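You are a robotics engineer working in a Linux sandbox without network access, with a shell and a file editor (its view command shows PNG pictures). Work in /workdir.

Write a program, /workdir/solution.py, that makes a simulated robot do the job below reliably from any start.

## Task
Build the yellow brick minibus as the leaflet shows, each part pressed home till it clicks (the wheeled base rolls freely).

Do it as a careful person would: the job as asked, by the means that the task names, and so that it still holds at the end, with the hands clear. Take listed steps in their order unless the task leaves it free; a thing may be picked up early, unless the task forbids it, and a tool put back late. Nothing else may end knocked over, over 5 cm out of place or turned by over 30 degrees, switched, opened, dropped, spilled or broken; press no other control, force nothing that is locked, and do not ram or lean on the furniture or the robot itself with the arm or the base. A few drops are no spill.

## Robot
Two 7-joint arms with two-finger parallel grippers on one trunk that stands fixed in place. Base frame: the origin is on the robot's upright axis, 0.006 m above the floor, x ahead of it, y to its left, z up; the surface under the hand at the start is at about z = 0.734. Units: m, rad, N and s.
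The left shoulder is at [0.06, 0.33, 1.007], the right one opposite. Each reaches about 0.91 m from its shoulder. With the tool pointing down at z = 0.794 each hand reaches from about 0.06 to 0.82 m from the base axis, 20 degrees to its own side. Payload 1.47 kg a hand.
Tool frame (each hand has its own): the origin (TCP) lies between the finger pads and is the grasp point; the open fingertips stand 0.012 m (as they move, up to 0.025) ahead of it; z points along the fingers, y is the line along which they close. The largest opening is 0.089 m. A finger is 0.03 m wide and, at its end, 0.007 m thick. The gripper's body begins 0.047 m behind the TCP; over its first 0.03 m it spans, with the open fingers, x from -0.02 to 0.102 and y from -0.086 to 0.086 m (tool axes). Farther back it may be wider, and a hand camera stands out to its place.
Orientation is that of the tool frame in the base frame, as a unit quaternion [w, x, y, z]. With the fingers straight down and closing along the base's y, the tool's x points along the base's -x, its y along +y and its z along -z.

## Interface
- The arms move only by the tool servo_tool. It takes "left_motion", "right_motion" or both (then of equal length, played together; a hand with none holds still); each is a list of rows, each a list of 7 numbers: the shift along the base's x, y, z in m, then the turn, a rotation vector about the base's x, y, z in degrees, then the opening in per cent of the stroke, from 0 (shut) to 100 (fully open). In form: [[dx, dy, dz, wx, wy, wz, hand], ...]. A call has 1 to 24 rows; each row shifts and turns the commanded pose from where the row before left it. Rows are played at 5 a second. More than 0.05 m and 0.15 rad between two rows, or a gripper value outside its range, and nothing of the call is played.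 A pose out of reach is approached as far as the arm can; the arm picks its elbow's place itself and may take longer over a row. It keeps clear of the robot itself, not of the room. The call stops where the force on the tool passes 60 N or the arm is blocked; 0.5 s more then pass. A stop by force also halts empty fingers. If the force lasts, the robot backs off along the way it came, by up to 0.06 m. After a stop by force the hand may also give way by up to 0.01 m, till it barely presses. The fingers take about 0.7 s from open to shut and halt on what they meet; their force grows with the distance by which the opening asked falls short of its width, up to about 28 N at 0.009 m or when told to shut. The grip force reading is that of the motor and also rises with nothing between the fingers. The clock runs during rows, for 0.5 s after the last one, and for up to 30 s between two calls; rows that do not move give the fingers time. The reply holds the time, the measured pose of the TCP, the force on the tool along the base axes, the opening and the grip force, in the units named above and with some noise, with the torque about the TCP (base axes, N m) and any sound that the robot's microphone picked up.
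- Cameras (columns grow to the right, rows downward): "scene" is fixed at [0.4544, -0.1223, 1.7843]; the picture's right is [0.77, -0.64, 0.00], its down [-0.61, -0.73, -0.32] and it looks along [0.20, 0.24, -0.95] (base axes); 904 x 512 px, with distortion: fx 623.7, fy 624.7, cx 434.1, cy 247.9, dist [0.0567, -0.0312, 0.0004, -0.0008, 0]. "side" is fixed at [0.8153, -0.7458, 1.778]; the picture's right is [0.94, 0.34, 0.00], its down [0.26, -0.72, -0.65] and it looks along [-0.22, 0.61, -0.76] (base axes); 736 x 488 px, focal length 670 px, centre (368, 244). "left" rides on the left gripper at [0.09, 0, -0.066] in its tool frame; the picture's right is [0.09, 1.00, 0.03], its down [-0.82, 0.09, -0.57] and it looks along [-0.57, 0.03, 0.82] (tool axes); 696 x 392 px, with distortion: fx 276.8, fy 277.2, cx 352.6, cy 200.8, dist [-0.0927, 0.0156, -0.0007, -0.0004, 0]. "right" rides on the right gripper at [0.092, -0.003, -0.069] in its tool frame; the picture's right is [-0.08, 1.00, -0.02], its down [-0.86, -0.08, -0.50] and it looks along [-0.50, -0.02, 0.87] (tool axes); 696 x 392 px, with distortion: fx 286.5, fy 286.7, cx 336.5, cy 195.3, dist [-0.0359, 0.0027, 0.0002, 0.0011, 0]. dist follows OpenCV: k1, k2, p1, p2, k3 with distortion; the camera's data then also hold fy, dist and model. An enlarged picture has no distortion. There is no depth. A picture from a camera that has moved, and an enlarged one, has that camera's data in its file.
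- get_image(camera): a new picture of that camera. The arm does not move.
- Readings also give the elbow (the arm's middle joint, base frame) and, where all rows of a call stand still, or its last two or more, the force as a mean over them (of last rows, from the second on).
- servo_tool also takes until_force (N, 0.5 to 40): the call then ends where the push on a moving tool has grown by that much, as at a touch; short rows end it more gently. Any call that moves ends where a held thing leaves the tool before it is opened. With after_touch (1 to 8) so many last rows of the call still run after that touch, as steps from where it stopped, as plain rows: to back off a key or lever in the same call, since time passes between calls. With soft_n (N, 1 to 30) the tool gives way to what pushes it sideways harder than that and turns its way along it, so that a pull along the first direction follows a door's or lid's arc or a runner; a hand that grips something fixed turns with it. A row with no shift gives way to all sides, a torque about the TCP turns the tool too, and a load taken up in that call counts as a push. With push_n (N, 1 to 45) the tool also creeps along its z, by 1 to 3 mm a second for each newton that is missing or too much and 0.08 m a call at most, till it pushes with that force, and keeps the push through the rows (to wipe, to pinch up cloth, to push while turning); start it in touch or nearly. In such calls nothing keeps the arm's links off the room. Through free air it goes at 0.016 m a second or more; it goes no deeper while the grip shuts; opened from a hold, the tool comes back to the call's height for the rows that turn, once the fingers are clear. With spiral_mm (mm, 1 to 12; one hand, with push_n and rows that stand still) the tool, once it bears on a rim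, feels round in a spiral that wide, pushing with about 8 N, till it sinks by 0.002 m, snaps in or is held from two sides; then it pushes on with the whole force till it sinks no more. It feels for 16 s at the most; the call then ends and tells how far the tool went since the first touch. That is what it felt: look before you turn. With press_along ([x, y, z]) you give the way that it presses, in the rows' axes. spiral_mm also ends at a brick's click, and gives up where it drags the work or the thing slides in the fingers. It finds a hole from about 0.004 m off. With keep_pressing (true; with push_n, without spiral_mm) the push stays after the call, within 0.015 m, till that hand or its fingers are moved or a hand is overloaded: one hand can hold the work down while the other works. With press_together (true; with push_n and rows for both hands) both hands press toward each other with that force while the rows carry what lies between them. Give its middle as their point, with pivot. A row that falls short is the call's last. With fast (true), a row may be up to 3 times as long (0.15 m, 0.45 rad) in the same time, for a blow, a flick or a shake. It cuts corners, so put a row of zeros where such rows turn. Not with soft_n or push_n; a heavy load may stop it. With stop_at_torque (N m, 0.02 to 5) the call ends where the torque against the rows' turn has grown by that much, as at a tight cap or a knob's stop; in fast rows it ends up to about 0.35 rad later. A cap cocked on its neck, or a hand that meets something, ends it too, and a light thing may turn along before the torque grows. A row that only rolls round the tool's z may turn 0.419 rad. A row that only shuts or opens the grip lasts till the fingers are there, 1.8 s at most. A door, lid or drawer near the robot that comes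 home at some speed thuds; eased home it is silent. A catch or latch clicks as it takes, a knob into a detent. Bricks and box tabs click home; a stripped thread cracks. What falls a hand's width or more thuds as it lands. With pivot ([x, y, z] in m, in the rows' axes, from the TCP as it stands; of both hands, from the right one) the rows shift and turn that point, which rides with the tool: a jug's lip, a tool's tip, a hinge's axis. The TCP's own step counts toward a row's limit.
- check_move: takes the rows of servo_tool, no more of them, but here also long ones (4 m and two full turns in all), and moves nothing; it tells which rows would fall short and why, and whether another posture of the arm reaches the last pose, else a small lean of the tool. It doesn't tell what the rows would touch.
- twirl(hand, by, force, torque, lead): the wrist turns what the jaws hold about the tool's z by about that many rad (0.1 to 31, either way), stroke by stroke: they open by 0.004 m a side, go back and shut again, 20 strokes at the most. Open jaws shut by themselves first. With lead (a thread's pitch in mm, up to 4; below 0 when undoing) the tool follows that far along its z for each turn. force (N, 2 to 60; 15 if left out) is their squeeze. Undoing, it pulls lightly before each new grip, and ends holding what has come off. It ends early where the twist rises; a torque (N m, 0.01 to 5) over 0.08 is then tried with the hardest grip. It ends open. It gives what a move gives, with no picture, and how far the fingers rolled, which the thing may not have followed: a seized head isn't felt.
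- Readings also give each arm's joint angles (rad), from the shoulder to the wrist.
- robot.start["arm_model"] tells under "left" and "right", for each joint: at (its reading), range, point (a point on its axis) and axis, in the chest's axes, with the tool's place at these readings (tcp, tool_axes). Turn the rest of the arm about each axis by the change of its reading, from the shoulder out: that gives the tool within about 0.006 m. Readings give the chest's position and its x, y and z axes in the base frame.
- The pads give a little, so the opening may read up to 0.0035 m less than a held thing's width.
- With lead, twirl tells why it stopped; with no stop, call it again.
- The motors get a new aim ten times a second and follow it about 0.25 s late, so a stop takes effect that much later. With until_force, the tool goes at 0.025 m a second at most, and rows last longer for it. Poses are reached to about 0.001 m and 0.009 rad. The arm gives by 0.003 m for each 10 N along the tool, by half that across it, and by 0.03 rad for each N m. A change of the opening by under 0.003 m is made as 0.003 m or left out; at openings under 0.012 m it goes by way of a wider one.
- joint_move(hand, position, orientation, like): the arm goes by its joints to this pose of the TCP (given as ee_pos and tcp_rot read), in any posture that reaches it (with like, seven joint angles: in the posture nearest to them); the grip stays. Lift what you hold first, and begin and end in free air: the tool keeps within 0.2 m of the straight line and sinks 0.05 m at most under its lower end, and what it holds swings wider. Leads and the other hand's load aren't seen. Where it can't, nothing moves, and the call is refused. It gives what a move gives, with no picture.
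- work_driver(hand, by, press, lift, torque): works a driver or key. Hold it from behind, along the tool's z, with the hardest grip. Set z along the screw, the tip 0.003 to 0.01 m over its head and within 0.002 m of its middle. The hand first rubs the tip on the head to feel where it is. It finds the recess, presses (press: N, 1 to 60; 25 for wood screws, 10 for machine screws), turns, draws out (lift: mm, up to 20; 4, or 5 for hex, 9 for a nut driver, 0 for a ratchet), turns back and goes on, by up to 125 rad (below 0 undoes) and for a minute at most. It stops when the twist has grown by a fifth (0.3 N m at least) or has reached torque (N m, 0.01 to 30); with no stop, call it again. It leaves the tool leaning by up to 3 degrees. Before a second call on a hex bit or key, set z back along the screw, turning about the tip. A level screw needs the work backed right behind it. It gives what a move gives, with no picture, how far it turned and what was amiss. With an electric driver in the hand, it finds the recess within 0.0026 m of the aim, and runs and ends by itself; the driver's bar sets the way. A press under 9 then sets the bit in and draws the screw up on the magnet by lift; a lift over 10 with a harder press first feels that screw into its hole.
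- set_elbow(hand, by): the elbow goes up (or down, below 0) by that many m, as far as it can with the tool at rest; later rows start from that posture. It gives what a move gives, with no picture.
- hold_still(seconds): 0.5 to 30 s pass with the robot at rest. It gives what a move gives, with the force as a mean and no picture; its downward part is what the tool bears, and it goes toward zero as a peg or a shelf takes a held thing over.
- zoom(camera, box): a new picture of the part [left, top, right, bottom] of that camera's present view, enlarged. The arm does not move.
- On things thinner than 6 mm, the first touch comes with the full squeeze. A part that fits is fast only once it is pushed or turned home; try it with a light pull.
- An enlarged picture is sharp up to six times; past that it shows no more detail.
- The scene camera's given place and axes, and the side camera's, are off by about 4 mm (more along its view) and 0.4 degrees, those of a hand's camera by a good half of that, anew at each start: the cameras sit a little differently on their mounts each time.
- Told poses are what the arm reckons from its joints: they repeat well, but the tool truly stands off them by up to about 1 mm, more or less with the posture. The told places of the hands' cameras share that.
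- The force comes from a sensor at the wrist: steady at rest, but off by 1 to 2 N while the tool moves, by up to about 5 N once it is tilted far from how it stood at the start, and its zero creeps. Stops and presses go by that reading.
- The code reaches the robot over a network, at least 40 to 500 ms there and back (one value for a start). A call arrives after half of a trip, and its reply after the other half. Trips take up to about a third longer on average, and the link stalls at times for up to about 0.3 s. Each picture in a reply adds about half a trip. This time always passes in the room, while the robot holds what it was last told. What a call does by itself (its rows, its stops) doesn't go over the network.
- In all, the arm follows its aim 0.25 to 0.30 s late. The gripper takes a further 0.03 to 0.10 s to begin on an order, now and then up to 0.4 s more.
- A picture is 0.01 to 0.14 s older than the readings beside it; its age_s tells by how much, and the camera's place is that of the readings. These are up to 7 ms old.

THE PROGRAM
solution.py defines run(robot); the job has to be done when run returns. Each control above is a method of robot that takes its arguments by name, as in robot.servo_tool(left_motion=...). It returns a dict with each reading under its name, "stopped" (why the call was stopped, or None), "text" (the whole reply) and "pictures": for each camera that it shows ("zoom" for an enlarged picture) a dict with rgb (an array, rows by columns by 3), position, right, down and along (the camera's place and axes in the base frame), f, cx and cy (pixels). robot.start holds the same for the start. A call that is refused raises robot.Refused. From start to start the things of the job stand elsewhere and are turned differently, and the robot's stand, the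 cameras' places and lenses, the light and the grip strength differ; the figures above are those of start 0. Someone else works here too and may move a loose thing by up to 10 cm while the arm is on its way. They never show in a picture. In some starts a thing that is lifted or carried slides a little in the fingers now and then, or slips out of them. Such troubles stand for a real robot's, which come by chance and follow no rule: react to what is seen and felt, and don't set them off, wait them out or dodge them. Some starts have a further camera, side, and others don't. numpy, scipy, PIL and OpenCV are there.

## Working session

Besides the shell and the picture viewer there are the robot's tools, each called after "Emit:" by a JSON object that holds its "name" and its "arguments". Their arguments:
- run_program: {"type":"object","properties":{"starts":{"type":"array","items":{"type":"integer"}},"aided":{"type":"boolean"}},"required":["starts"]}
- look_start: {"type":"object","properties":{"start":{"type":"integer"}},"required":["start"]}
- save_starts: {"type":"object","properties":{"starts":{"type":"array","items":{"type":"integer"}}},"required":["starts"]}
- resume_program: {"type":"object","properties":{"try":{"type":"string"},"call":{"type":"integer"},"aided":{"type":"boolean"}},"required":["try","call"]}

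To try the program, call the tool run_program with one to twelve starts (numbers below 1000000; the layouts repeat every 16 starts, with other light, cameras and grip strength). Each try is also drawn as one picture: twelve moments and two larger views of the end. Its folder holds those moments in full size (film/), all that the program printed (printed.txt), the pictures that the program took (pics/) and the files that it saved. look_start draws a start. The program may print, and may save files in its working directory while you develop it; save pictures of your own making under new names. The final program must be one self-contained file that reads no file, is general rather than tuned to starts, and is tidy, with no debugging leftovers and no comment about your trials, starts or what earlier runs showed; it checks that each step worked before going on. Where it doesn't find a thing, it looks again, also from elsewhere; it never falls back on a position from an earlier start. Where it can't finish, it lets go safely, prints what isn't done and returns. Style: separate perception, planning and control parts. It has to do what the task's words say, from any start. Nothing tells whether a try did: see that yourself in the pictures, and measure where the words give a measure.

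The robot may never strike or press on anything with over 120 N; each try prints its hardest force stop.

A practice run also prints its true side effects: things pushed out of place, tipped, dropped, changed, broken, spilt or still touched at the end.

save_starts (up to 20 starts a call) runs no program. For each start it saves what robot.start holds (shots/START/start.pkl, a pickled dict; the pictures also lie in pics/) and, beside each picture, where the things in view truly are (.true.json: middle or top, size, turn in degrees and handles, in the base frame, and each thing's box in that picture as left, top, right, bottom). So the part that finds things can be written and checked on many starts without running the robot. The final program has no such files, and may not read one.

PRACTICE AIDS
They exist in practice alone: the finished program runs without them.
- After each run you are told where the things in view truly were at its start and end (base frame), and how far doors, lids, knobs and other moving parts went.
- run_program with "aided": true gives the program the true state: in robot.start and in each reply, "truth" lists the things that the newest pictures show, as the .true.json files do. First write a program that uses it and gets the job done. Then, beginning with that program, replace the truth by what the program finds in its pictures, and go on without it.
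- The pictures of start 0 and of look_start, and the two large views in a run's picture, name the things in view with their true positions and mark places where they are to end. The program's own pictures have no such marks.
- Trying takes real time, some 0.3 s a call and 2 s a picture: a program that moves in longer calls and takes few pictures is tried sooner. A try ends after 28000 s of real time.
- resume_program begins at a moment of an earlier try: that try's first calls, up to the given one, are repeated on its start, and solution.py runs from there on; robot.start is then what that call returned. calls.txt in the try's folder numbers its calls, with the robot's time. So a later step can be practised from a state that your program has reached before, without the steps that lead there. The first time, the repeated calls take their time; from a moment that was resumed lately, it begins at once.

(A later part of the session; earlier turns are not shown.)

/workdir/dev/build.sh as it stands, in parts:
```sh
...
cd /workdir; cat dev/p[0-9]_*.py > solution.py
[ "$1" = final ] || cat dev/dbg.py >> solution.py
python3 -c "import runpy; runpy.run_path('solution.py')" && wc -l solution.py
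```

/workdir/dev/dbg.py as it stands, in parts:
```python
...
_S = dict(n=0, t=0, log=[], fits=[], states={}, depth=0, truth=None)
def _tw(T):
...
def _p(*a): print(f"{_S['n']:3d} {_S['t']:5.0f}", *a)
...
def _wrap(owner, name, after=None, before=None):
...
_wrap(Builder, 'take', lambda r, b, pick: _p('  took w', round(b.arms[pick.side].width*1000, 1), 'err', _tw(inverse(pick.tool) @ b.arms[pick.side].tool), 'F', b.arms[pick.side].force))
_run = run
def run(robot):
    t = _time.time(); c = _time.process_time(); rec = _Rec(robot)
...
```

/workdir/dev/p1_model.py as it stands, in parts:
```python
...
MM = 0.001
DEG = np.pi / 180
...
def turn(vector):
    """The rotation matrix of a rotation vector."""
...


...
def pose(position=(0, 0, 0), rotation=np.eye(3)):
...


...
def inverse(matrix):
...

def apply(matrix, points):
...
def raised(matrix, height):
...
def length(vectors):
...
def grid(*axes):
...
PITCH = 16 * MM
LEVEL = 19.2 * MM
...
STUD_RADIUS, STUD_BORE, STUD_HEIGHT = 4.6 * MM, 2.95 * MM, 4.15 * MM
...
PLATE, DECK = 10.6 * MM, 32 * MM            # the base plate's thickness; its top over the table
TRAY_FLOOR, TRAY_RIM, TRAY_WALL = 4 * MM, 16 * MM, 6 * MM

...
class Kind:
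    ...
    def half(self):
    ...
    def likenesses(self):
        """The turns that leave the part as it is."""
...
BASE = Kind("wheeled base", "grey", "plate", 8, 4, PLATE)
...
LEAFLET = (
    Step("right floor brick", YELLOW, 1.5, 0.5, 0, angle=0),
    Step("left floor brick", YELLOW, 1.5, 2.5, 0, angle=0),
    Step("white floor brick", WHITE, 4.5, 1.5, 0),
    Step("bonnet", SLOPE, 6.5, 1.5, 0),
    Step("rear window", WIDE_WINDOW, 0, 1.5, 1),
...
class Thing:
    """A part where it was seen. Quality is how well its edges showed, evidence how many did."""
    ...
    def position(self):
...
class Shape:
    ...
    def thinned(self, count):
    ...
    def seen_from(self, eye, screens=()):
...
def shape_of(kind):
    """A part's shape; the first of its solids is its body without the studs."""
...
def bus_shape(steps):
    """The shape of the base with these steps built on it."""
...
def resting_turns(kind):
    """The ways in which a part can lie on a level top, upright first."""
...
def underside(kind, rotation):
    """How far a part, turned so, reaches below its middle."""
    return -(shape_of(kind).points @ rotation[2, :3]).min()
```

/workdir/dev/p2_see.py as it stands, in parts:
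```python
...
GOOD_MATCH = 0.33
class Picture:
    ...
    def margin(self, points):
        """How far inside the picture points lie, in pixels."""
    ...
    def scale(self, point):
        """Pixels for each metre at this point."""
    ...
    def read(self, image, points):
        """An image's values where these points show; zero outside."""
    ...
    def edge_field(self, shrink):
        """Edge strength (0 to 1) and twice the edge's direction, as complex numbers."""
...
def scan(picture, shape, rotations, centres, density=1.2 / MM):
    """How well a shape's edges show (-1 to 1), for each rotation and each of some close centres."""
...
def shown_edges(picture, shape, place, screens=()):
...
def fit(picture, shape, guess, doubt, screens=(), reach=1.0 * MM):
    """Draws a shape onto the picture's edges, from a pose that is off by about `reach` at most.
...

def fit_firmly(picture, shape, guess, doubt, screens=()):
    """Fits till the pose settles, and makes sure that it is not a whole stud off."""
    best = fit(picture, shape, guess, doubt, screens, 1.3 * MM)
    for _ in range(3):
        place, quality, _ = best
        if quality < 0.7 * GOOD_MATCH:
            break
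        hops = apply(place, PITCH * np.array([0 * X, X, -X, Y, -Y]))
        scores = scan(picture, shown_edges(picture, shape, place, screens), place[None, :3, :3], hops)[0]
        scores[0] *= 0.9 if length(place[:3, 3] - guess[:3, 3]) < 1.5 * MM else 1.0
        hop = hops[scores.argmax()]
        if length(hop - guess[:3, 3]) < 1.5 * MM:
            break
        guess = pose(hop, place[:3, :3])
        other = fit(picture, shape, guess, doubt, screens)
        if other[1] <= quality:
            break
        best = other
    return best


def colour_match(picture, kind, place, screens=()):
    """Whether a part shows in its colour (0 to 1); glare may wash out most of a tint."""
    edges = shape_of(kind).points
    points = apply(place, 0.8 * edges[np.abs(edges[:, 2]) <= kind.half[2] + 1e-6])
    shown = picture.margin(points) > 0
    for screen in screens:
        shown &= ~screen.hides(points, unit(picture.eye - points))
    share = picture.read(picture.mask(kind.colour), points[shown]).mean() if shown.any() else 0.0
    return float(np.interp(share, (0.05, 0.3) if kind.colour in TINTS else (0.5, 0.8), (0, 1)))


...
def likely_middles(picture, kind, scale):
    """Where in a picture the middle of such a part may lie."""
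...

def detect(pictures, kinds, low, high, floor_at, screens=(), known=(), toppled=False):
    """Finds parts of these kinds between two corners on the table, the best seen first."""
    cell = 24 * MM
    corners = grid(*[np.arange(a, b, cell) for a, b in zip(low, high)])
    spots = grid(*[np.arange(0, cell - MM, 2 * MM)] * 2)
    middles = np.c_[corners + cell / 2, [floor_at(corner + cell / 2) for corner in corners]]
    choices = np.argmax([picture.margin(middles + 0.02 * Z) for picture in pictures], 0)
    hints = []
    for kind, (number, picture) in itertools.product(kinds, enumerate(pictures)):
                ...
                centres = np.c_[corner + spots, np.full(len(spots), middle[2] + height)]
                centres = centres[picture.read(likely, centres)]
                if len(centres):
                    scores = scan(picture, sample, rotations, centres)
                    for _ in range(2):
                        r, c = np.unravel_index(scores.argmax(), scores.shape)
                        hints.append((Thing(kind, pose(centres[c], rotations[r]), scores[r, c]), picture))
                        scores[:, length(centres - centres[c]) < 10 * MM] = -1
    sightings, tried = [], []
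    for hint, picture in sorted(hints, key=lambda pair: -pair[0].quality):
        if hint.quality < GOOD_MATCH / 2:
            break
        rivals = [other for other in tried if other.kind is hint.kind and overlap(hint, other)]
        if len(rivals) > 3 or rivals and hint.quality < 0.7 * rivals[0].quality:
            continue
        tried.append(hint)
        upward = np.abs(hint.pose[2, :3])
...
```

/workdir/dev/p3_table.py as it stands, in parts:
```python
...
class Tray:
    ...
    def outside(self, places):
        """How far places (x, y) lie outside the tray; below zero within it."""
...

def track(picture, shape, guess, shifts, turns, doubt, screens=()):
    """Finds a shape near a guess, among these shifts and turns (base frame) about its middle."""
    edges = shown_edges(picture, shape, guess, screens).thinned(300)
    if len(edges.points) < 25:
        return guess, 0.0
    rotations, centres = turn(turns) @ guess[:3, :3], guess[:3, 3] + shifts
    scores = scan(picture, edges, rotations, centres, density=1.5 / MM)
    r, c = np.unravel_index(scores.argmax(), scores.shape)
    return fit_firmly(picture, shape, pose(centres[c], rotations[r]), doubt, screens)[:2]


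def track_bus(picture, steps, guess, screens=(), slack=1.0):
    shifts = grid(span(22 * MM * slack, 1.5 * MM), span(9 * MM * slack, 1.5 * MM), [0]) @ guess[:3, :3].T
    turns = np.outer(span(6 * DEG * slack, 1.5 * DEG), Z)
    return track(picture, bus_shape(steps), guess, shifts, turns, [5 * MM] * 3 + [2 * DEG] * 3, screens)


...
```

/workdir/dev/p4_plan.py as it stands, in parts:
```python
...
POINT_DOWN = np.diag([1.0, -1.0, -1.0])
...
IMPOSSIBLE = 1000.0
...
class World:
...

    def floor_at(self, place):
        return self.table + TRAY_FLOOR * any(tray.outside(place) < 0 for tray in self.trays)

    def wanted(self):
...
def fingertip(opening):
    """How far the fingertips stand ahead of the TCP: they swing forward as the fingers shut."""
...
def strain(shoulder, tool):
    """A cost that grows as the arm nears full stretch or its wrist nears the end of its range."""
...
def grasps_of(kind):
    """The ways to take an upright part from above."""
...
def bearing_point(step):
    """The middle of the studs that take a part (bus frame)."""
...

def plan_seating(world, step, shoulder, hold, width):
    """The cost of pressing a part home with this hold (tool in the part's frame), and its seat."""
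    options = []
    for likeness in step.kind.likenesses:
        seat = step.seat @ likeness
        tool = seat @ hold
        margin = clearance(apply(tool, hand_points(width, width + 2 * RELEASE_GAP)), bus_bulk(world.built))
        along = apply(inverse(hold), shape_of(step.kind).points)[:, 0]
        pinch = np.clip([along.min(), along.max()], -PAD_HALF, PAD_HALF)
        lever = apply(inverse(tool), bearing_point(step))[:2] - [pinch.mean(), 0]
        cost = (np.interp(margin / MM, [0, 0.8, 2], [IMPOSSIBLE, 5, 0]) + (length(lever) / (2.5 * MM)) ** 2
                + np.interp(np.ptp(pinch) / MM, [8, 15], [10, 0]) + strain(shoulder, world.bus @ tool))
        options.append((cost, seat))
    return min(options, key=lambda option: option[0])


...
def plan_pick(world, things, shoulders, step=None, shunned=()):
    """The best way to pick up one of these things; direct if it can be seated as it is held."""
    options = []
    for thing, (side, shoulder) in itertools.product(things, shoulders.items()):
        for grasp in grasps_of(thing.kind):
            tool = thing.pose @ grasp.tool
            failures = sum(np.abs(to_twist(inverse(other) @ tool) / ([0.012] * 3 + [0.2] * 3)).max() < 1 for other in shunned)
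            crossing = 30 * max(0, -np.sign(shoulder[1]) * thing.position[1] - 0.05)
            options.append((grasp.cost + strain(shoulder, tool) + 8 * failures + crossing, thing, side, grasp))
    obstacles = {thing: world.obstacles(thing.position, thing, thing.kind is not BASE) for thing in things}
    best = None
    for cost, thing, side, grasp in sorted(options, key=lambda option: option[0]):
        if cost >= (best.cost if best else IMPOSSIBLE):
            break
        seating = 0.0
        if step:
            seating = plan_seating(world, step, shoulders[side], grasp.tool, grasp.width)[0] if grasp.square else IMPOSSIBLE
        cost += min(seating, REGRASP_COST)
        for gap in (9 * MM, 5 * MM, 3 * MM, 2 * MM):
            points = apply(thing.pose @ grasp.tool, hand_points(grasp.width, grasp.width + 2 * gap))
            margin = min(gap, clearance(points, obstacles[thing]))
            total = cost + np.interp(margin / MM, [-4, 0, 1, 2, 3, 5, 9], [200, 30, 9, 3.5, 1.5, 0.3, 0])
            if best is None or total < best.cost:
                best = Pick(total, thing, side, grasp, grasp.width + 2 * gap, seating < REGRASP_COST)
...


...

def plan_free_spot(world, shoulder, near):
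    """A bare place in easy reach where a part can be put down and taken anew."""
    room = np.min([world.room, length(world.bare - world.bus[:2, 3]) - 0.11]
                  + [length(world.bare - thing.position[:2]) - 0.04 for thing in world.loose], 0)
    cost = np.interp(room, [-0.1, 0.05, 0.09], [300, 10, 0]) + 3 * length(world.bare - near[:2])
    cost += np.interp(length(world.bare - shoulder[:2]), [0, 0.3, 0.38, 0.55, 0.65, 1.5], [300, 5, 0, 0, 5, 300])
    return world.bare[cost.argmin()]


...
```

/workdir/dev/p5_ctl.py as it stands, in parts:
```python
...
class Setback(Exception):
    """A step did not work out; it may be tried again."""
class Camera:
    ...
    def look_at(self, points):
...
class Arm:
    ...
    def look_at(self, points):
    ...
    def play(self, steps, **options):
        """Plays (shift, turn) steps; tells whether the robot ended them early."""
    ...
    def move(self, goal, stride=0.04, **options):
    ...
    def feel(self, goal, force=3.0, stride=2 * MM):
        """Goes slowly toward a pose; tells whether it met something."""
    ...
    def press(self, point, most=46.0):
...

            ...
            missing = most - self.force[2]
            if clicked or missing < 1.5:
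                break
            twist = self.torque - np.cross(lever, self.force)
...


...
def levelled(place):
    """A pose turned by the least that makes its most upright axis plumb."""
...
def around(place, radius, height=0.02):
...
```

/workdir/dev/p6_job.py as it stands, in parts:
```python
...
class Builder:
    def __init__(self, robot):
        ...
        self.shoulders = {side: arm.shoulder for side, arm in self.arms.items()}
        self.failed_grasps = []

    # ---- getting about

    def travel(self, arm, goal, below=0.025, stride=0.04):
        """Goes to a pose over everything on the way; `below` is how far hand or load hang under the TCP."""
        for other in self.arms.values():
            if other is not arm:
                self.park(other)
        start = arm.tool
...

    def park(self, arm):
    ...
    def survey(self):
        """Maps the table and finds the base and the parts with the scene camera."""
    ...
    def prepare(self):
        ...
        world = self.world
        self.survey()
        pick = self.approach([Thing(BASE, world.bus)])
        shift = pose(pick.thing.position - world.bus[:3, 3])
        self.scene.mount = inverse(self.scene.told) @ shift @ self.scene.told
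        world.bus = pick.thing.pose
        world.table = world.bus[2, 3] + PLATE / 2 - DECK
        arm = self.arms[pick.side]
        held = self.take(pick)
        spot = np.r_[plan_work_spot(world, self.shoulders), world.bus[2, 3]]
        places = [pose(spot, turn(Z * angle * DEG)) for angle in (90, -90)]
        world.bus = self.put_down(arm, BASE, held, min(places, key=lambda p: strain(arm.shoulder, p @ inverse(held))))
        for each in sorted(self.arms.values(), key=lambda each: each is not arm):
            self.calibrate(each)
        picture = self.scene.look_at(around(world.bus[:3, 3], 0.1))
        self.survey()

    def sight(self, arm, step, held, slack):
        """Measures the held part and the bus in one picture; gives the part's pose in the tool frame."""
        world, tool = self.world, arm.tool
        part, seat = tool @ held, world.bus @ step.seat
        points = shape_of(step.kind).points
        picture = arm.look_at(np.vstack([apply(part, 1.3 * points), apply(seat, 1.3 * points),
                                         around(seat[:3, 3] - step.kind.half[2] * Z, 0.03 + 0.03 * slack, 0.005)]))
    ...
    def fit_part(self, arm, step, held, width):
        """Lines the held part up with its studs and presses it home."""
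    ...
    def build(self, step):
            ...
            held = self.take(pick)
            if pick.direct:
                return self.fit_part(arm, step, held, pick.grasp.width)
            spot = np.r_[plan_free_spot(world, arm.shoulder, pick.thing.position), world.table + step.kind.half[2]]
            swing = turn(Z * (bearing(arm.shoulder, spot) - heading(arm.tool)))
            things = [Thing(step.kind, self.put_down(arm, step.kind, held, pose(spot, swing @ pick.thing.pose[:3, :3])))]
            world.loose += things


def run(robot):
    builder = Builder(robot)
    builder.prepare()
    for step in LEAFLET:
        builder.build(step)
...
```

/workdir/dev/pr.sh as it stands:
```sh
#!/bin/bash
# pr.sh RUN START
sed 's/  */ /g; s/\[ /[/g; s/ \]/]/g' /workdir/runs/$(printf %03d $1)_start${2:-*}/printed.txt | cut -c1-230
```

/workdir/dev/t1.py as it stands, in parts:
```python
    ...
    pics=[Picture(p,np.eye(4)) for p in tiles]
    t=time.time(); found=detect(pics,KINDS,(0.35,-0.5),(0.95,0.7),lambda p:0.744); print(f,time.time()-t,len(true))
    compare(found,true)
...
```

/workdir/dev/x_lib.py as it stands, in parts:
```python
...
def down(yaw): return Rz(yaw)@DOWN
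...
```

View /workdir/runs/016_start20/film.png

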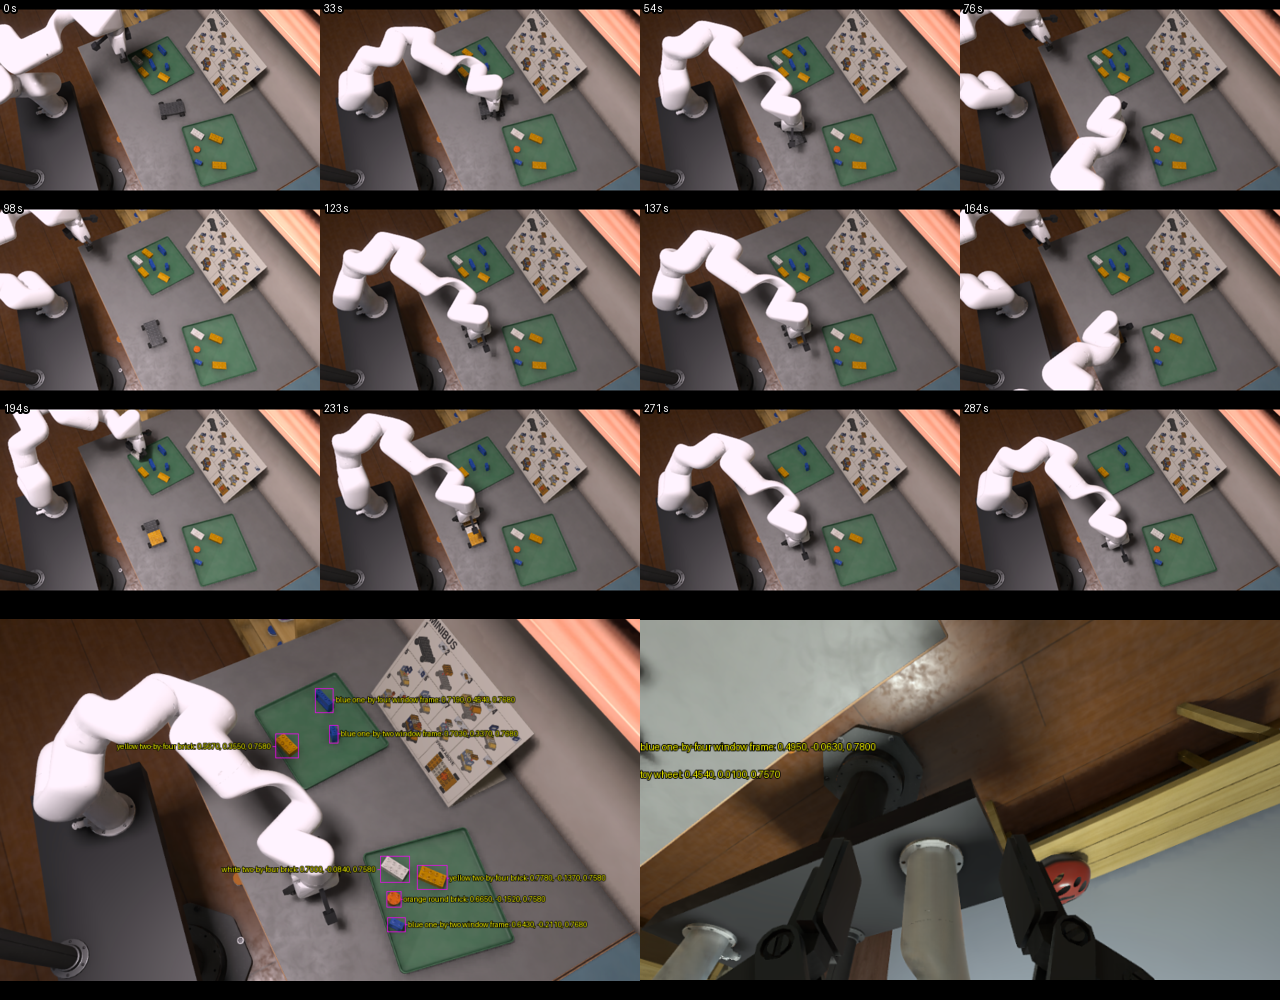

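```bash
cd /workdir
python3 - <<'EOF'
s=open('dev/p2_see.py').read()
a=s.index('def fit_firmly'); b=s.index('def colour_match')
s=s[:a]+'''def fit_firmly(picture, shape, guess, doubt, screens=(), hop=PITCH):
    """Fits till the pose settles, and makes sure that it is not a whole stud off."""
    best = fit(picture, shape, guess, doubt, screens, 1.3 * MM)
    for _ in range(3):
        place, quality, _ = best
        if quality < 0.7 * GOOD_MATCH:
            break
        hops = apply(place, hop * np.array([0 * X, X, -X, Y, -Y]))
        edges = shown_edges(picture, shape, place, screens)
        scores = np.array([scan(picture, edges, place[None, :3, :3], centre[None])[0, 0] for centre in hops])
        settled = length(place[:3, 3] - guess[:3, 3]) < 1.5 * MM
        scores[0] *= 0.9 if settled else 1.0
        if settled and (hop == 0 or scores.argmax() == 0):
            break
        guess = pose(hops[scores.argmax()], place[:3, :3])
        other = fit(picture, shape, guess, doubt, screens)
        if other[1] <= quality:
            break
        best = other
    return best


'''+s[b:]
a=s.index('def detect(')
s=s[:a]+'''def sweep(picture, shape, rotations, centres):
    """The likeliest poses of a shape among many centres, patch by patch, each with its score."""
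    hints = []
    patches = np.unique(centres[:, :2] // (24 * MM), axis=0, return_inverse=True)[1].ravel()
    for patch in np.unique(patches):
        close = centres[patches == patch]
        scores = scan(picture, shape, rotations, close)
        for _ in range(2):
            r, c = np.unravel_index(scores.argmax(), scores.shape)
            hints.append((pose(close[c], rotations[r]), float(scores[r, c])))
            scores[:, length(close - close[c]) < 10 * MM] = -1
    return hints


def share_out(pictures, low, high, floor_at):
    """Spots on the floor between two corners, grouped by the picture that shows them best."""
    places = grid(*[np.arange(a, b, 2 * MM) for a, b in zip(low, high)])
    spots = np.c_[places, floor_at(places)]
    choices = np.argmax([picture.margin(spots + LEVEL * Z) for picture in pictures], 0)
    return [(picture, spots[choices == k]) for k, picture in enumerate(pictures) if (choices == k).any()]


def detect(pictures, kinds, low, high, floor_at, screens=(), known=(), toppled=False):
    """Finds parts of these kinds between two corners on the table, the best seen first."""
    hints = []
    for kind, (picture, spots) in itertools.product(kinds, share_out(pictures, low, high, floor_at)):
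        likely = likely_middles(picture, kind, picture.scale(spots.mean(0)))
        sample = shape_of(kind).thinned(220)
        for way, resting in enumerate(resting_turns(kind)[:None if toppled and kind is not BASE else 1]):
            angles = np.arange(0, 2 * np.pi / (1 if way else kind.symmetry), 2.8 * MM / length(kind.half))
            centres = spots + Z * underside(kind, resting)
            hints += [(Thing(kind, *hint), picture) for hint in
                      sweep(picture, sample, turn(np.outer(angles, Z)) @ resting, centres[picture.read(likely, centres)])]
'''+s[s.index('    sightings, tried = [], []'):]
open('dev/p2_see.py','w').write(s)

s=open('dev/p1_model.py').read()
s=s.replace('''    return -(shape_of(kind).points @ rotation[2, :3]).min()''','''    return DECK - PLATE / 2 if kind is BASE else -(shape_of(kind).points @ rotation[2, :3]).min()''')
open('dev/p1_model.py','w').write(s)

s=open('dev/p3_table.py').read()
s=s.replace('''def track(picture, shape, guess, shifts, turns, doubt, screens=()):''','''def track(picture, shape, guess, shifts, turns, doubt, screens=(), hop=0.0):''')
s=s.replace("doubt, screens)[:2]","doubt, screens, hop)[:2]")
s=s.replace('''    return track(picture, bus_shape(steps), guess, shifts, turns, [5 * MM] * 3 + [2 * DEG] * 3, screens)
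''','''    doubt = [5 * MM] * 3 + [2 * DEG] * 3
    return track(picture, bus_shape(steps), guess, shifts, turns, doubt, screens, PITCH * (slack >= 1))


def find_bus(pictures, steps, low, high, floor_at, screens=()):
    """Finds the partly built bus anywhere between two corners; gives its pose and its match."""
    sample = bus_shape(steps).seen_from(10 * Z).thinned(250)
    rotations = turn(np.outer(np.arange(0, 360, 2.5) * DEG, Z))
    hints = []
    for picture, spots in share_out(pictures, low, high, floor_at):
        window = (int(0.06 * picture.scale(spots.mean(0))) | 1,) * 2
        busy = cv2.blur(np.abs(picture.edge_field(1.0)), window) > 0.08
        centres = spots + Z * underside(BASE, np.eye(3))
        hints += [(*hint, picture) for hint in sweep(picture, sample, rotations, centres[picture.read(busy, centres)])]
    hints.sort(key=lambda hint: -hint[1])
    return max((track_bus(picture, steps, place, screens) for place, _, picture in hints[:8]),
               key=lambda result: result[1], default=(None, 0.0))
''')
open('dev/p3_table.py','w').write(s)

s=open('dev/p4_plan.py').read()
s=s.replace('''    def floor_at(self, place):
        return self.table + TRAY_FLOOR * any(tray.outside(place) < 0 for tray in self.trays)
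''','''    def floor_at(self, places):
        inside = sum((tray.outside(places) < 0 for tray in self.trays), np.zeros(np.shape(places)[:-1]))
        return self.table + TRAY_FLOOR * (inside > 0)
''')
s=s.replace('''def plan_seating(''','''def tips_bus(step):
    """Whether a part is pressed on behind the rear axle, so that the front has to be held down."""
    return bearing_point(step)[0] < -AXLE


def is_at_rear(world, shoulder):
    return shoulder[1] * world.bus[1, 0] < 0


def plan_brace(world, shoulder):
    """The pose in which shut fingers, leaning in from the front, rest on the bus's foremost top studs."""
    studs = np.vstack([apply(step.seat, np.c_[step.kind.studs, np.full(len(step.kind.studs), step.kind.half[2])])
                       for step in world.built])
    x, _, z = studs[np.argmax(studs[:, 0] + studs[:, 2])]
    options = []
    for sign in (1, -1):
        rotation = turn(Y * 40 * DEG) @ turn(Z * sign * 90 * DEG) @ POINT_DOWN
        edge = min((rotation @ [0, y, fingertip(0)] for y in (7 * MM, -7 * MM)), key=lambda corner: corner[2])
        options.append(world.bus @ pose([x, 0, z + STUD_HEIGHT] - edge, rotation))
    return min(options, key=lambda tool: strain(shoulder, tool))


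def plan_seating(''')
s=s.replace('''        options.append((cost, seat))
''','''        if tips_bus(step) and (tool[0, 0] > -0.5 or not is_at_rear(world, shoulder)):
            cost += IMPOSSIBLE
        options.append((cost, seat))
''')
s=s.replace('''            options.append((grasp.cost + strain(shoulder, tool) + 8 * failures + crossing, thing, side, grasp))''','''            options.append((grasp.cost + strain(shoulder, tool) + 8 * failures + crossing + spare, thing, side, grasp))''')
s=s.replace('''        for grasp in grasps_of(thing.kind):
            tool = thing.pose''','''        later = [other for other in LEAFLET if other is not step and other not in world.built]
        spare = 1.5 * (is_at_rear(world, shoulder) and any(tips_bus(other) and other.kind is thing.kind for other in later))
        for grasp in grasps_of(thing.kind):
            tool = thing.pose''')
s=s.replace('''def plan_free_spot(world, shoulder, near):
    """A bare place in easy reach where''','''def plan_free_spot(world, shoulders, near):
    """A bare place in easy reach of these arms where''')
s=s.replace('''    cost += np.interp(length(world.bare - shoulder[:2]), [0, 0.3, 0.38, 0.55, 0.65, 1.5], [300, 5, 0, 0, 5, 300])
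''','''    for shoulder in shoulders:
        cost += np.interp(length(world.bare - shoulder[:2]), [0, 0.3, 0.38, 0.55, 0.65, 1.5], [300, 5, 0, 0, 5, 300])
''')
s=s.replace("length(world.bare - world.bus[:2, 3]) - 0.11]","Tray(world.bus, np.array([0.075, 0.055])).outside(world.bare)]")
s=s.replace("crossing = 30 * max(0, -np.sign(shoulder[1]) * thing.position[1] - 0.05)","crossing = 20 * max(0, -np.sign(shoulder[1]) * thing.position[1] - 0.1)")
open('dev/p4_plan.py','w').write(s)
s=open('dev/p1_model.py').read()
s=s.replace("TRAY_FLOOR, TRAY_RIM","AXLE = 49 * MM                              # from the base's middle\nTRAY_FLOOR, TRAY_RIM")
open('dev/p1_model.py','w').write(s)

s=open('dev/p5_ctl.py').read()
s=s.replace('''            if clicked or missing < 1.5:
''','''            if clicked or missing < 1.5 or start[2, 3] - self.tool[2, 3] > STUD_HEIGHT + 2 * MM:
''')
open('dev/p5_ctl.py','w').write(s)

s=open('dev/p6_job.py').read()
s=s.replace('''        self.failed_grasps = []
''','''        self.failed_grasps = []
        self.busy = set()
''')
s=s.replace('''            if other is not arm:
                self.park(other)''','''            if other is not arm and other not in self.busy:
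                self.park(other)''')
s=s.replace('''        picture = self.scene.look_at(around(world.bus[:3, 3], 0.1))
        self.survey()
''','''        self.survey()
        first = next(step for step in LEAFLET if tips_bus(step))
        pick = plan_pick(world, [thing for thing in world.loose if thing.kind is first.kind], self.shoulders)
        if not is_at_rear(world, self.shoulders[pick.side]):
            world.bus = world.bus @ BASE.likenesses[1]

    def brace(self, arm):
        """Holds the front of the bus down with shut fingers."""
        world = self.world
        arm.opening = 0
        self.travel(arm, raised(plan_brace(world, arm.shoulder), 0.025))
        picture = arm.look_at(apply(world.bus, 1.1 * bus_shape(world.built).points))
        bus, quality = track_bus(picture, world.built, world.bus, arm.screens)
        if quality < GOOD_MATCH:
            raise Setback("the bus is not where it was")
        world.bus = levelled(bus)
        goal = plan_brace(world, arm.shoulder)
        arm.move(raised(goal, 8 * MM), 0.01)
        if not arm.feel(raised(goal, -6 * MM)) or abs(arm.tool[2, 3] - goal[2, 3]) > 3 * MM:
            raise Setback("the fingers did not come to rest on the bus")
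        arm.play([np.r_[-2.5 * MM * Z, 0 * Z]] * 2)
''')
s=s.replace('''            if pick.direct:
                return self.fit_part(arm, step, held, pick.grasp.width)
            spot = np.r_[plan_free_spot(world, arm.shoulder, pick''','''            if pick.direct:
                if tips_bus(step):
                    self.busy = set(self.arms.values())
                    self.brace(*(self.busy - {arm}))
                self.fit_part(arm, step, held, pick.grasp.width)
                for helper in self.busy - {arm}:
                    helper.move(raised(helper.tool, 0.04), 0.01)
                    self.park(helper)
                self.busy = set()
                return
            takers = list(self.shoulders.values()) if tips_bus(step) and not is_at_rear(world, arm.shoulder) else [arm.shoulder]
            spot = np.r_[plan_free_spot(world, takers, pick''')
open('dev/p6_job.py','w').write(s)
s=open('dev/dbg.py').read()
s=s.replace("_run = run\n","_wrap(Builder, 'brace', lambda r, b, arm: _p('  braced', _S['qb'], _tw(inverse(plan_brace(b.world, arm.shoulder)) @ arm.tool), arm.force))\n_run = run\n")
open('dev/dbg.py','w').write(s)
EOF
sed -i 's/lambda p:0.744/lambda p:np.full(len(p),0.744)/' dev/t1.py; python3 dev/t1.py | grep -c OK; bash dev/build.sh
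```

```text
39
1513 solution.py
```

Emit:
{"name": "run_program", "arguments": {"starts": [20,21]}}

```text
start 20: the program ran to its end; ended at 217 s after 129 calls; force stops 0; side effects: minibus is still touched; minibus is still touched; picture: runs/017_start20/film.png
truly, at the start (base frame, m): dark grey wheeled base middle [0.631, 0.089, 0.761], turned -11.0 degrees; yellow two-by-four brick middle [0.633, 0.468, 0.758], turned -63.0 degrees; yellow two-by-four brick middle [0.732, -0.26, 0.758], turned 156.0 degrees; white two-by-four brick middle [0.7, -0.084, 0.758], turned 124.0 degrees; yellow two-by-four sloped brick middle [0.664, 0.285, 0.758], turned -144.0 degrees; blue one-by-four window frame middle [0.719, 0.454, 0.768], turned -73.0 degrees; blue one-by-two window frame middle [0.703, 0.337, 0.768], turned -97.0 degrees; blue one-by-two window frame middle [0.643, -0.211, 0.768], turned 132.0 degrees; blue one-by-four window frame middle [0.631, 0.38, 0.768], turned 93.0 degrees; yellow two-by-four brick middle [0.567, 0.355, 0.758], turned 110.0 degrees; white two-by-four brick middle [0.561, 0.443, 0.758], turned 115.0 degrees; yellow two-by-four brick middle [0.778, -0.137, 0.758], turned 135.0 degrees; orange round brick middle [0.665, -0.152, 0.758], turned -132.0 degrees; toy wheel middle [0.591, 0.138, 0.757], turned to 0.0 degrees (shut 0.0, open 360.0); left brick tray middle [0.678, 0.376, 0.751], turned -81.0 degrees; toy wheel middle [0.576, 0.059, 0.757], turned to 0.0 degrees (shut 0.0, open 360.0)
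truly, at the end (base frame, m): dark grey wheeled base middle [0.495, 0.001, 0.761], turned -90.0 degrees; yellow two-by-four brick middle [0.48, 0.033, 0.786], turned -90.0 degrees; yellow two-by-four brick middle [0.512, 0.033, 0.786], turned -90.0 degrees; white two-by-four brick middle [0.7, -0.084, 0.758], turned 124.0 degrees; yellow two-by-four sloped brick middle [0.664, 0.285, 0.758], turned -144.0 degrees; blue one-by-four window frame middle [0.719, 0.454, 0.768], turned -73.0 degrees; blue one-by-two window frame middle [0.703, 0.337, 0.768], turned -97.0 degrees; blue one-by-two window frame middle [0.643, -0.211, 0.768], turned 132.0 degrees; blue one-by-four window frame middle [0.631, 0.38, 0.768], turned 93.0 degrees; yellow two-by-four brick middle [0.567, 0.355, 0.758], turned 110.0 degrees; white two-by-four brick middle [0.495, -0.015, 0.789], turned 0.0 degrees; yellow two-by-four brick middle [0.778, -0.137, 0.758], turned 135.0 degrees; orange round brick middle [0.665, -0.152, 0.758], turned -132.0 degrees; toy wheel middle [0.535, -0.048, 0.757], turned to -5.8 degrees (shut 0.0, open 360.0); toy wheel middle [0.455, -0.047, 0.757], turned to -9.9 degrees (shut 0.0, open 360.0); toy wheel middle [0.536, 0.05, 0.757], turned to -18.7 degrees (shut 0.0, open 360.0)
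truly, parts that move: toy wheel turns from 0 (shut) to 360 (open) degrees: 0 at the start, 0 to 0 on the way, 0 at the end; toy wheel turns from 0 (shut) to 360 (open) degrees: 0 at the start, 0 to 0 on the way, 0 at the end; toy wheel turns from 0 (shut) to 360 (open) degrees: 0 at the start, 0 to 0 on the way, 0 at the end; toy wheel turns from 0 (shut) to 360 (open) degrees: 0 at the start, 0 to 0 on the way, 0 at the end; toy wheel turns from 0 (shut) to 360 (open) degrees: 1.6 at the start, 1.6 to 1.6 on the way, 1.6 at the end; toy wheel turns from 0 (shut) to 360 (open) degrees: 0.9 at the start, 0.9 to 0.9 on the way, 0.9 at the end; toy wheel turns from 0 (shut) to 360 (open) degrees: 1.5 at the start, 1.5 to 1.5 on the way, 1.5 at the end; toy wheel turns from 0 (shut) to 360 (open) degrees: 1.3 at the start, 1.3 to 1.3 on the way, 1.3 at the end

start 21: the program ran to its end; ended at 163 s after 107 calls; force stops 0; side effects: none; picture: runs/017_start21/film.png
truly, at the start (base frame, m): dark grey wheeled base middle [0.536, 0.135, 0.768], turned 14.0 degrees; yellow two-by-four brick middle [0.711, 0.486, 0.765], turned -151.0 degrees; yellow two-by-four brick middle [0.645, -0.188, 0.765], turned -134.0 degrees; white two-by-four brick middle [0.688, -0.036, 0.765], turned 120.0 degrees; yellow two-by-four sloped brick middle [0.569, 0.53, 0.765], turned -82.0 degrees; blue one-by-four window frame middle [0.628, 0.435, 0.775], turned -157.0 degrees; blue one-by-two window frame middle [0.587, 0.293, 0.775], turned -116.0 degrees; blue one-by-two window frame middle [0.55, -0.248, 0.775], turned -160.0 degrees; blue one-by-four window frame middle [0.567, 0.393, 0.775], turned 79.0 degrees; yellow two-by-four brick middle [0.588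, -0.293, 0.765], turned 10.0 degrees; white two-by-four brick middle [0.666, 0.386, 0.765], turned -129.0 degrees; yellow two-by-four brick middle [0.534, 0.335, 0.765], turned 111.0 degrees; orange round brick middle [0.535, -0.147, 0.765], turned 62.0 degrees; toy wheel middle [0.479, 0.162, 0.764], turned to 0.0 degrees (shut 0.0, open 360.0); toy wheel middle [0.498, 0.084, 0.764], turned to 0.0 degrees (shut 0.0, open 360.0); toy wheel middle [0.574, 0.185, 0.764], turned to 0.0 degrees (shut 0.0, open 360.0)
truly, at the end (base frame, m): dark grey wheeled base middle [0.352, 0.007, 0.768], turned -90.0 degrees; yellow two-by-four brick middle [0.711, 0.486, 0.765], turned -151.0 degrees; yellow two-by-four brick middle [0.336, 0.039, 0.793], turned -90.0 degrees; white two-by-four brick middle [0.688, -0.036, 0.765], turned 120.0 degrees; yellow two-by-four sloped brick middle [0.569, 0.53, 0.765], turned -82.0 degrees; blue one-by-four window frame middle [0.628, 0.435, 0.775], turned -157.0 degrees; blue one-by-two window frame middle [0.587, 0.293, 0.775], turned -116.0 degrees; blue one-by-two window frame middle [0.55, -0.248, 0.775], turned -160.0 degrees; blue one-by-four window frame middle [0.567, 0.393, 0.775], turned 79.0 degrees; yellow two-by-four brick middle [0.588, -0.293, 0.765], turned 10.0 degrees; white two-by-four brick middle [0.666, 0.386, 0.765], turned -129.0 degrees; yellow two-by-four brick middle [0.369, 0.039, 0.797], turned 90.0 degrees; orange round brick middle [0.535, -0.147, 0.765], turned 62.0 degrees; toy wheel middle [0.392, 0.056, 0.764], turned to 5.9 degrees (shut 0.0, open 360.0); toy wheel middle [0.312, 0.056, 0.764], turned to 4.9 degrees (shut 0.0, open 360.0); toy wheel middle [0.392, -0.042, 0.764], turned to 8.1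 degrees (shut 0.0, open 360.0)
truly, parts that move: toy wheel turns from 0 (shut) to 360 (open) degrees: 0 at the start, 0 to 0 on the way, -0 at the end; toy wheel turns from 0 (shut) to 360 (open) degrees: 0 at the start, 0 to 0 on the way, 0 at the end; toy wheel turns from 0 (shut) to 360 (open) degrees: 0 at the start, 0 to 0.2 on the way, 0.2 at the end; toy wheel turns from 0 (shut) to 360 (open) degrees: 0 at the start, 0 to 0.1 on the way, 0.1 at the end; toy wheel turns from 0 (shut) to 360 (open) degrees: 0 at the start, 0 to 0 on the way, 0 at the end; toy wheel turns from 0 (shut) to 360 (open) degrees: 0.1 at the start, 0.1 to 0.1 on the way, 0.1 at the end; toy wheel turns from 0 (shut) to 360 (open) degrees: -0.2 at the start, -0.2 to -0.2 on the way, -0.2 at the end; toy wheel turns from 0 (shut) to 360 (open) degrees: 0 at the start, 0 to 0 on the way, 0 at the end
```

```bash
cd /workdir && ls && ls dev runs && dev/pr.sh 17 20 | tail -40
```

```text
dev
pics
runs
shots
solution.py
start0
dev:
build.sh
dbg.py
mont.py
ov.py
p1_model.py
p2_see.py
p3_table.py
p4_plan.py
p5_ctl.py
p6_job.py
pr.sh
t1.py
t2.py
t3.py
t_lib.py
v0.py
x1.py
x2.py
x3.py
x4.py
x5.py
x6.py
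x_lib.py

runs:
002_start0
003_start0
004_start0
005_start0
006_start0
007_start0
008_start0
009_start0
010_start0
011_start0
012_start5
012_start6
013_start18
013_start23
013_start27
014_start20
015_start20
016_start20
017_start20
017_start21
102 180 STEP 2 white floor brick
102 180 pick left cost 3.4 direct True w 64 open 74 at [561.1 443.6 757.2] h114.8 t0.0 grasp [-0. -7. 13.9] h-90.0 t0.0
106 187 detect ['wide wind 0.78', 'white bri 0.73', 'yellow br 0.72']
106 187 pick left cost 3.5 direct True w 64 open 82 at [561.2 443.5 757.3] h114.9 t0.0 grasp [-0. -7. 13.9] h-90.0 t0.0
110 196 took w 63.5 err [0.41 -0. -0.41][0.29 0.3 -0.31] F [0.4 0. 2.3]
113 202 sight q 0.64 0.67 off [3.77 -1.34 33.6][-0.25 -0.09 0.21] dheld [-0.26 0.46 1.15][-0.06 0.3 -0.2] bus [497. -2. 769.7] h-90.8 t0.1 F [-0.3 -0.2 0.5]
116 205 sight q 0.64 0.67 off [0.53 0.36 7.13][0.36 -0.16 -0.34] dheld [0.2 -0.52 -0.52][0.17 -0.26 0.09] bus [496.8 -1.9 769.6] h-90.8 t0.0 F [-0.3 -0.2 -0.1]
118 207 sight q 0.66 0.72 off [0.58 0.72 3.85][-0.08 0.03 -0.31] dheld [-0.55 0.1 0.17][-0.01 0.03 -0.01] bus [497. -2. 770.] h-90.8 t0.1 F [-0.2 0. 0.8]
119 209 press [-0.1 0. -4. 0. -0. -0.] [-0.2 0.2 0. -0.1 -0.1 0.1] [0. -0.4 6.] [0.15 0.1 -0.01]
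120 210 press [0.2 -0.4 -4. 0.2 0.2 -0.1] [-0.1 -1.9 -0.1 -0.1 -0.1 0.] [-3.3 0.2 14.5] [0.17 0.41 -0.01]
121 210 press [-1.9 2. -4. 0.1 0.3 -0.] [-0.2 -1.5 -0.3 0.2 -0. 0.] [-2.3 0.6 17.8] [-0.04 -0.22 -0.02]
122 211 press [-1.2 1.9 -4. -0.3 -0.3 -0.] [-0.3 -0.6 -0.4 -0.2 -0.2 0.2] [-2.2 0. 23.8] [0.2 0.38 0.02]
123 212 press [-1. 0.6 -4. 0.2 0.5 -0.2] [-0.3 -1.4 -0.8 -0.2 -0.4 0.1] [-2.2 0.3 27.6] [0.02 0.19 0.04]
124 213 press [-1. 1.6 -4. 0.1 0.5 -0.1] [0. -0.6 -1.1 -0.4 -0.1 0.2] [-2.7 0.3 33.3] [0.11 0.17 0.03]
125 214 press [-1.6 0.8 -4. 0.2 0.1 -0.2] [-0.1 -1.1 -1.4 -0.2 -0.1 -0.2] [-1.1 -0.1 38.9] [0.22 0.28 0.18]
126 215 press [-0.6 1. -3.2 0.1 0.3 0.3] [-0.9 3.9 -14.9 0.2 0.2 0.2] [2.1 0.3 23.3] [0.02 -0.01 -0.07]
127 216 press [6.3 -3.5 16.3 -0.5 -1.5 0.4] [-1.3 5.6 -15.1 0.2 0.2 0.6] [1.3 0. 0.1] [-0.05 0.06 0.02]
128 216 SETBACK the white brick does not show in the hand
Traceback (most recent call last):
 File "solution.py", line 1508, in run
 try: _run(rec)
 ~~~~^^^^^
 File "solution.py", line 1447, in run
 builder.build(step)
 ~~~~~~~~~~~~~^^^^^^
 File "solution.py", line 1480, in w
 r = f(*a, **k)
 File "solution.py", line 1430, in build
 self.fit_part(arm, step, held, pick.grasp.width)
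 ~~~~~~~~~~~~~^^^^^^^^^^^^^^^^^^^^^^^^^^^^^^^^^^^
 File "solution.py", line 1412, in fit_part
 held = self.sight(arm, step, held, 0.5)
 File "solution.py", line 1480, in w
 r = f(*a, **k)
 File "solution.py", line 1379, in sight
 raise Setback(f"the {step.kind.name} does not show in the hand")
<run_path>.Setback: the white brick does not show in the hand

real 299 cpu 32
 
```

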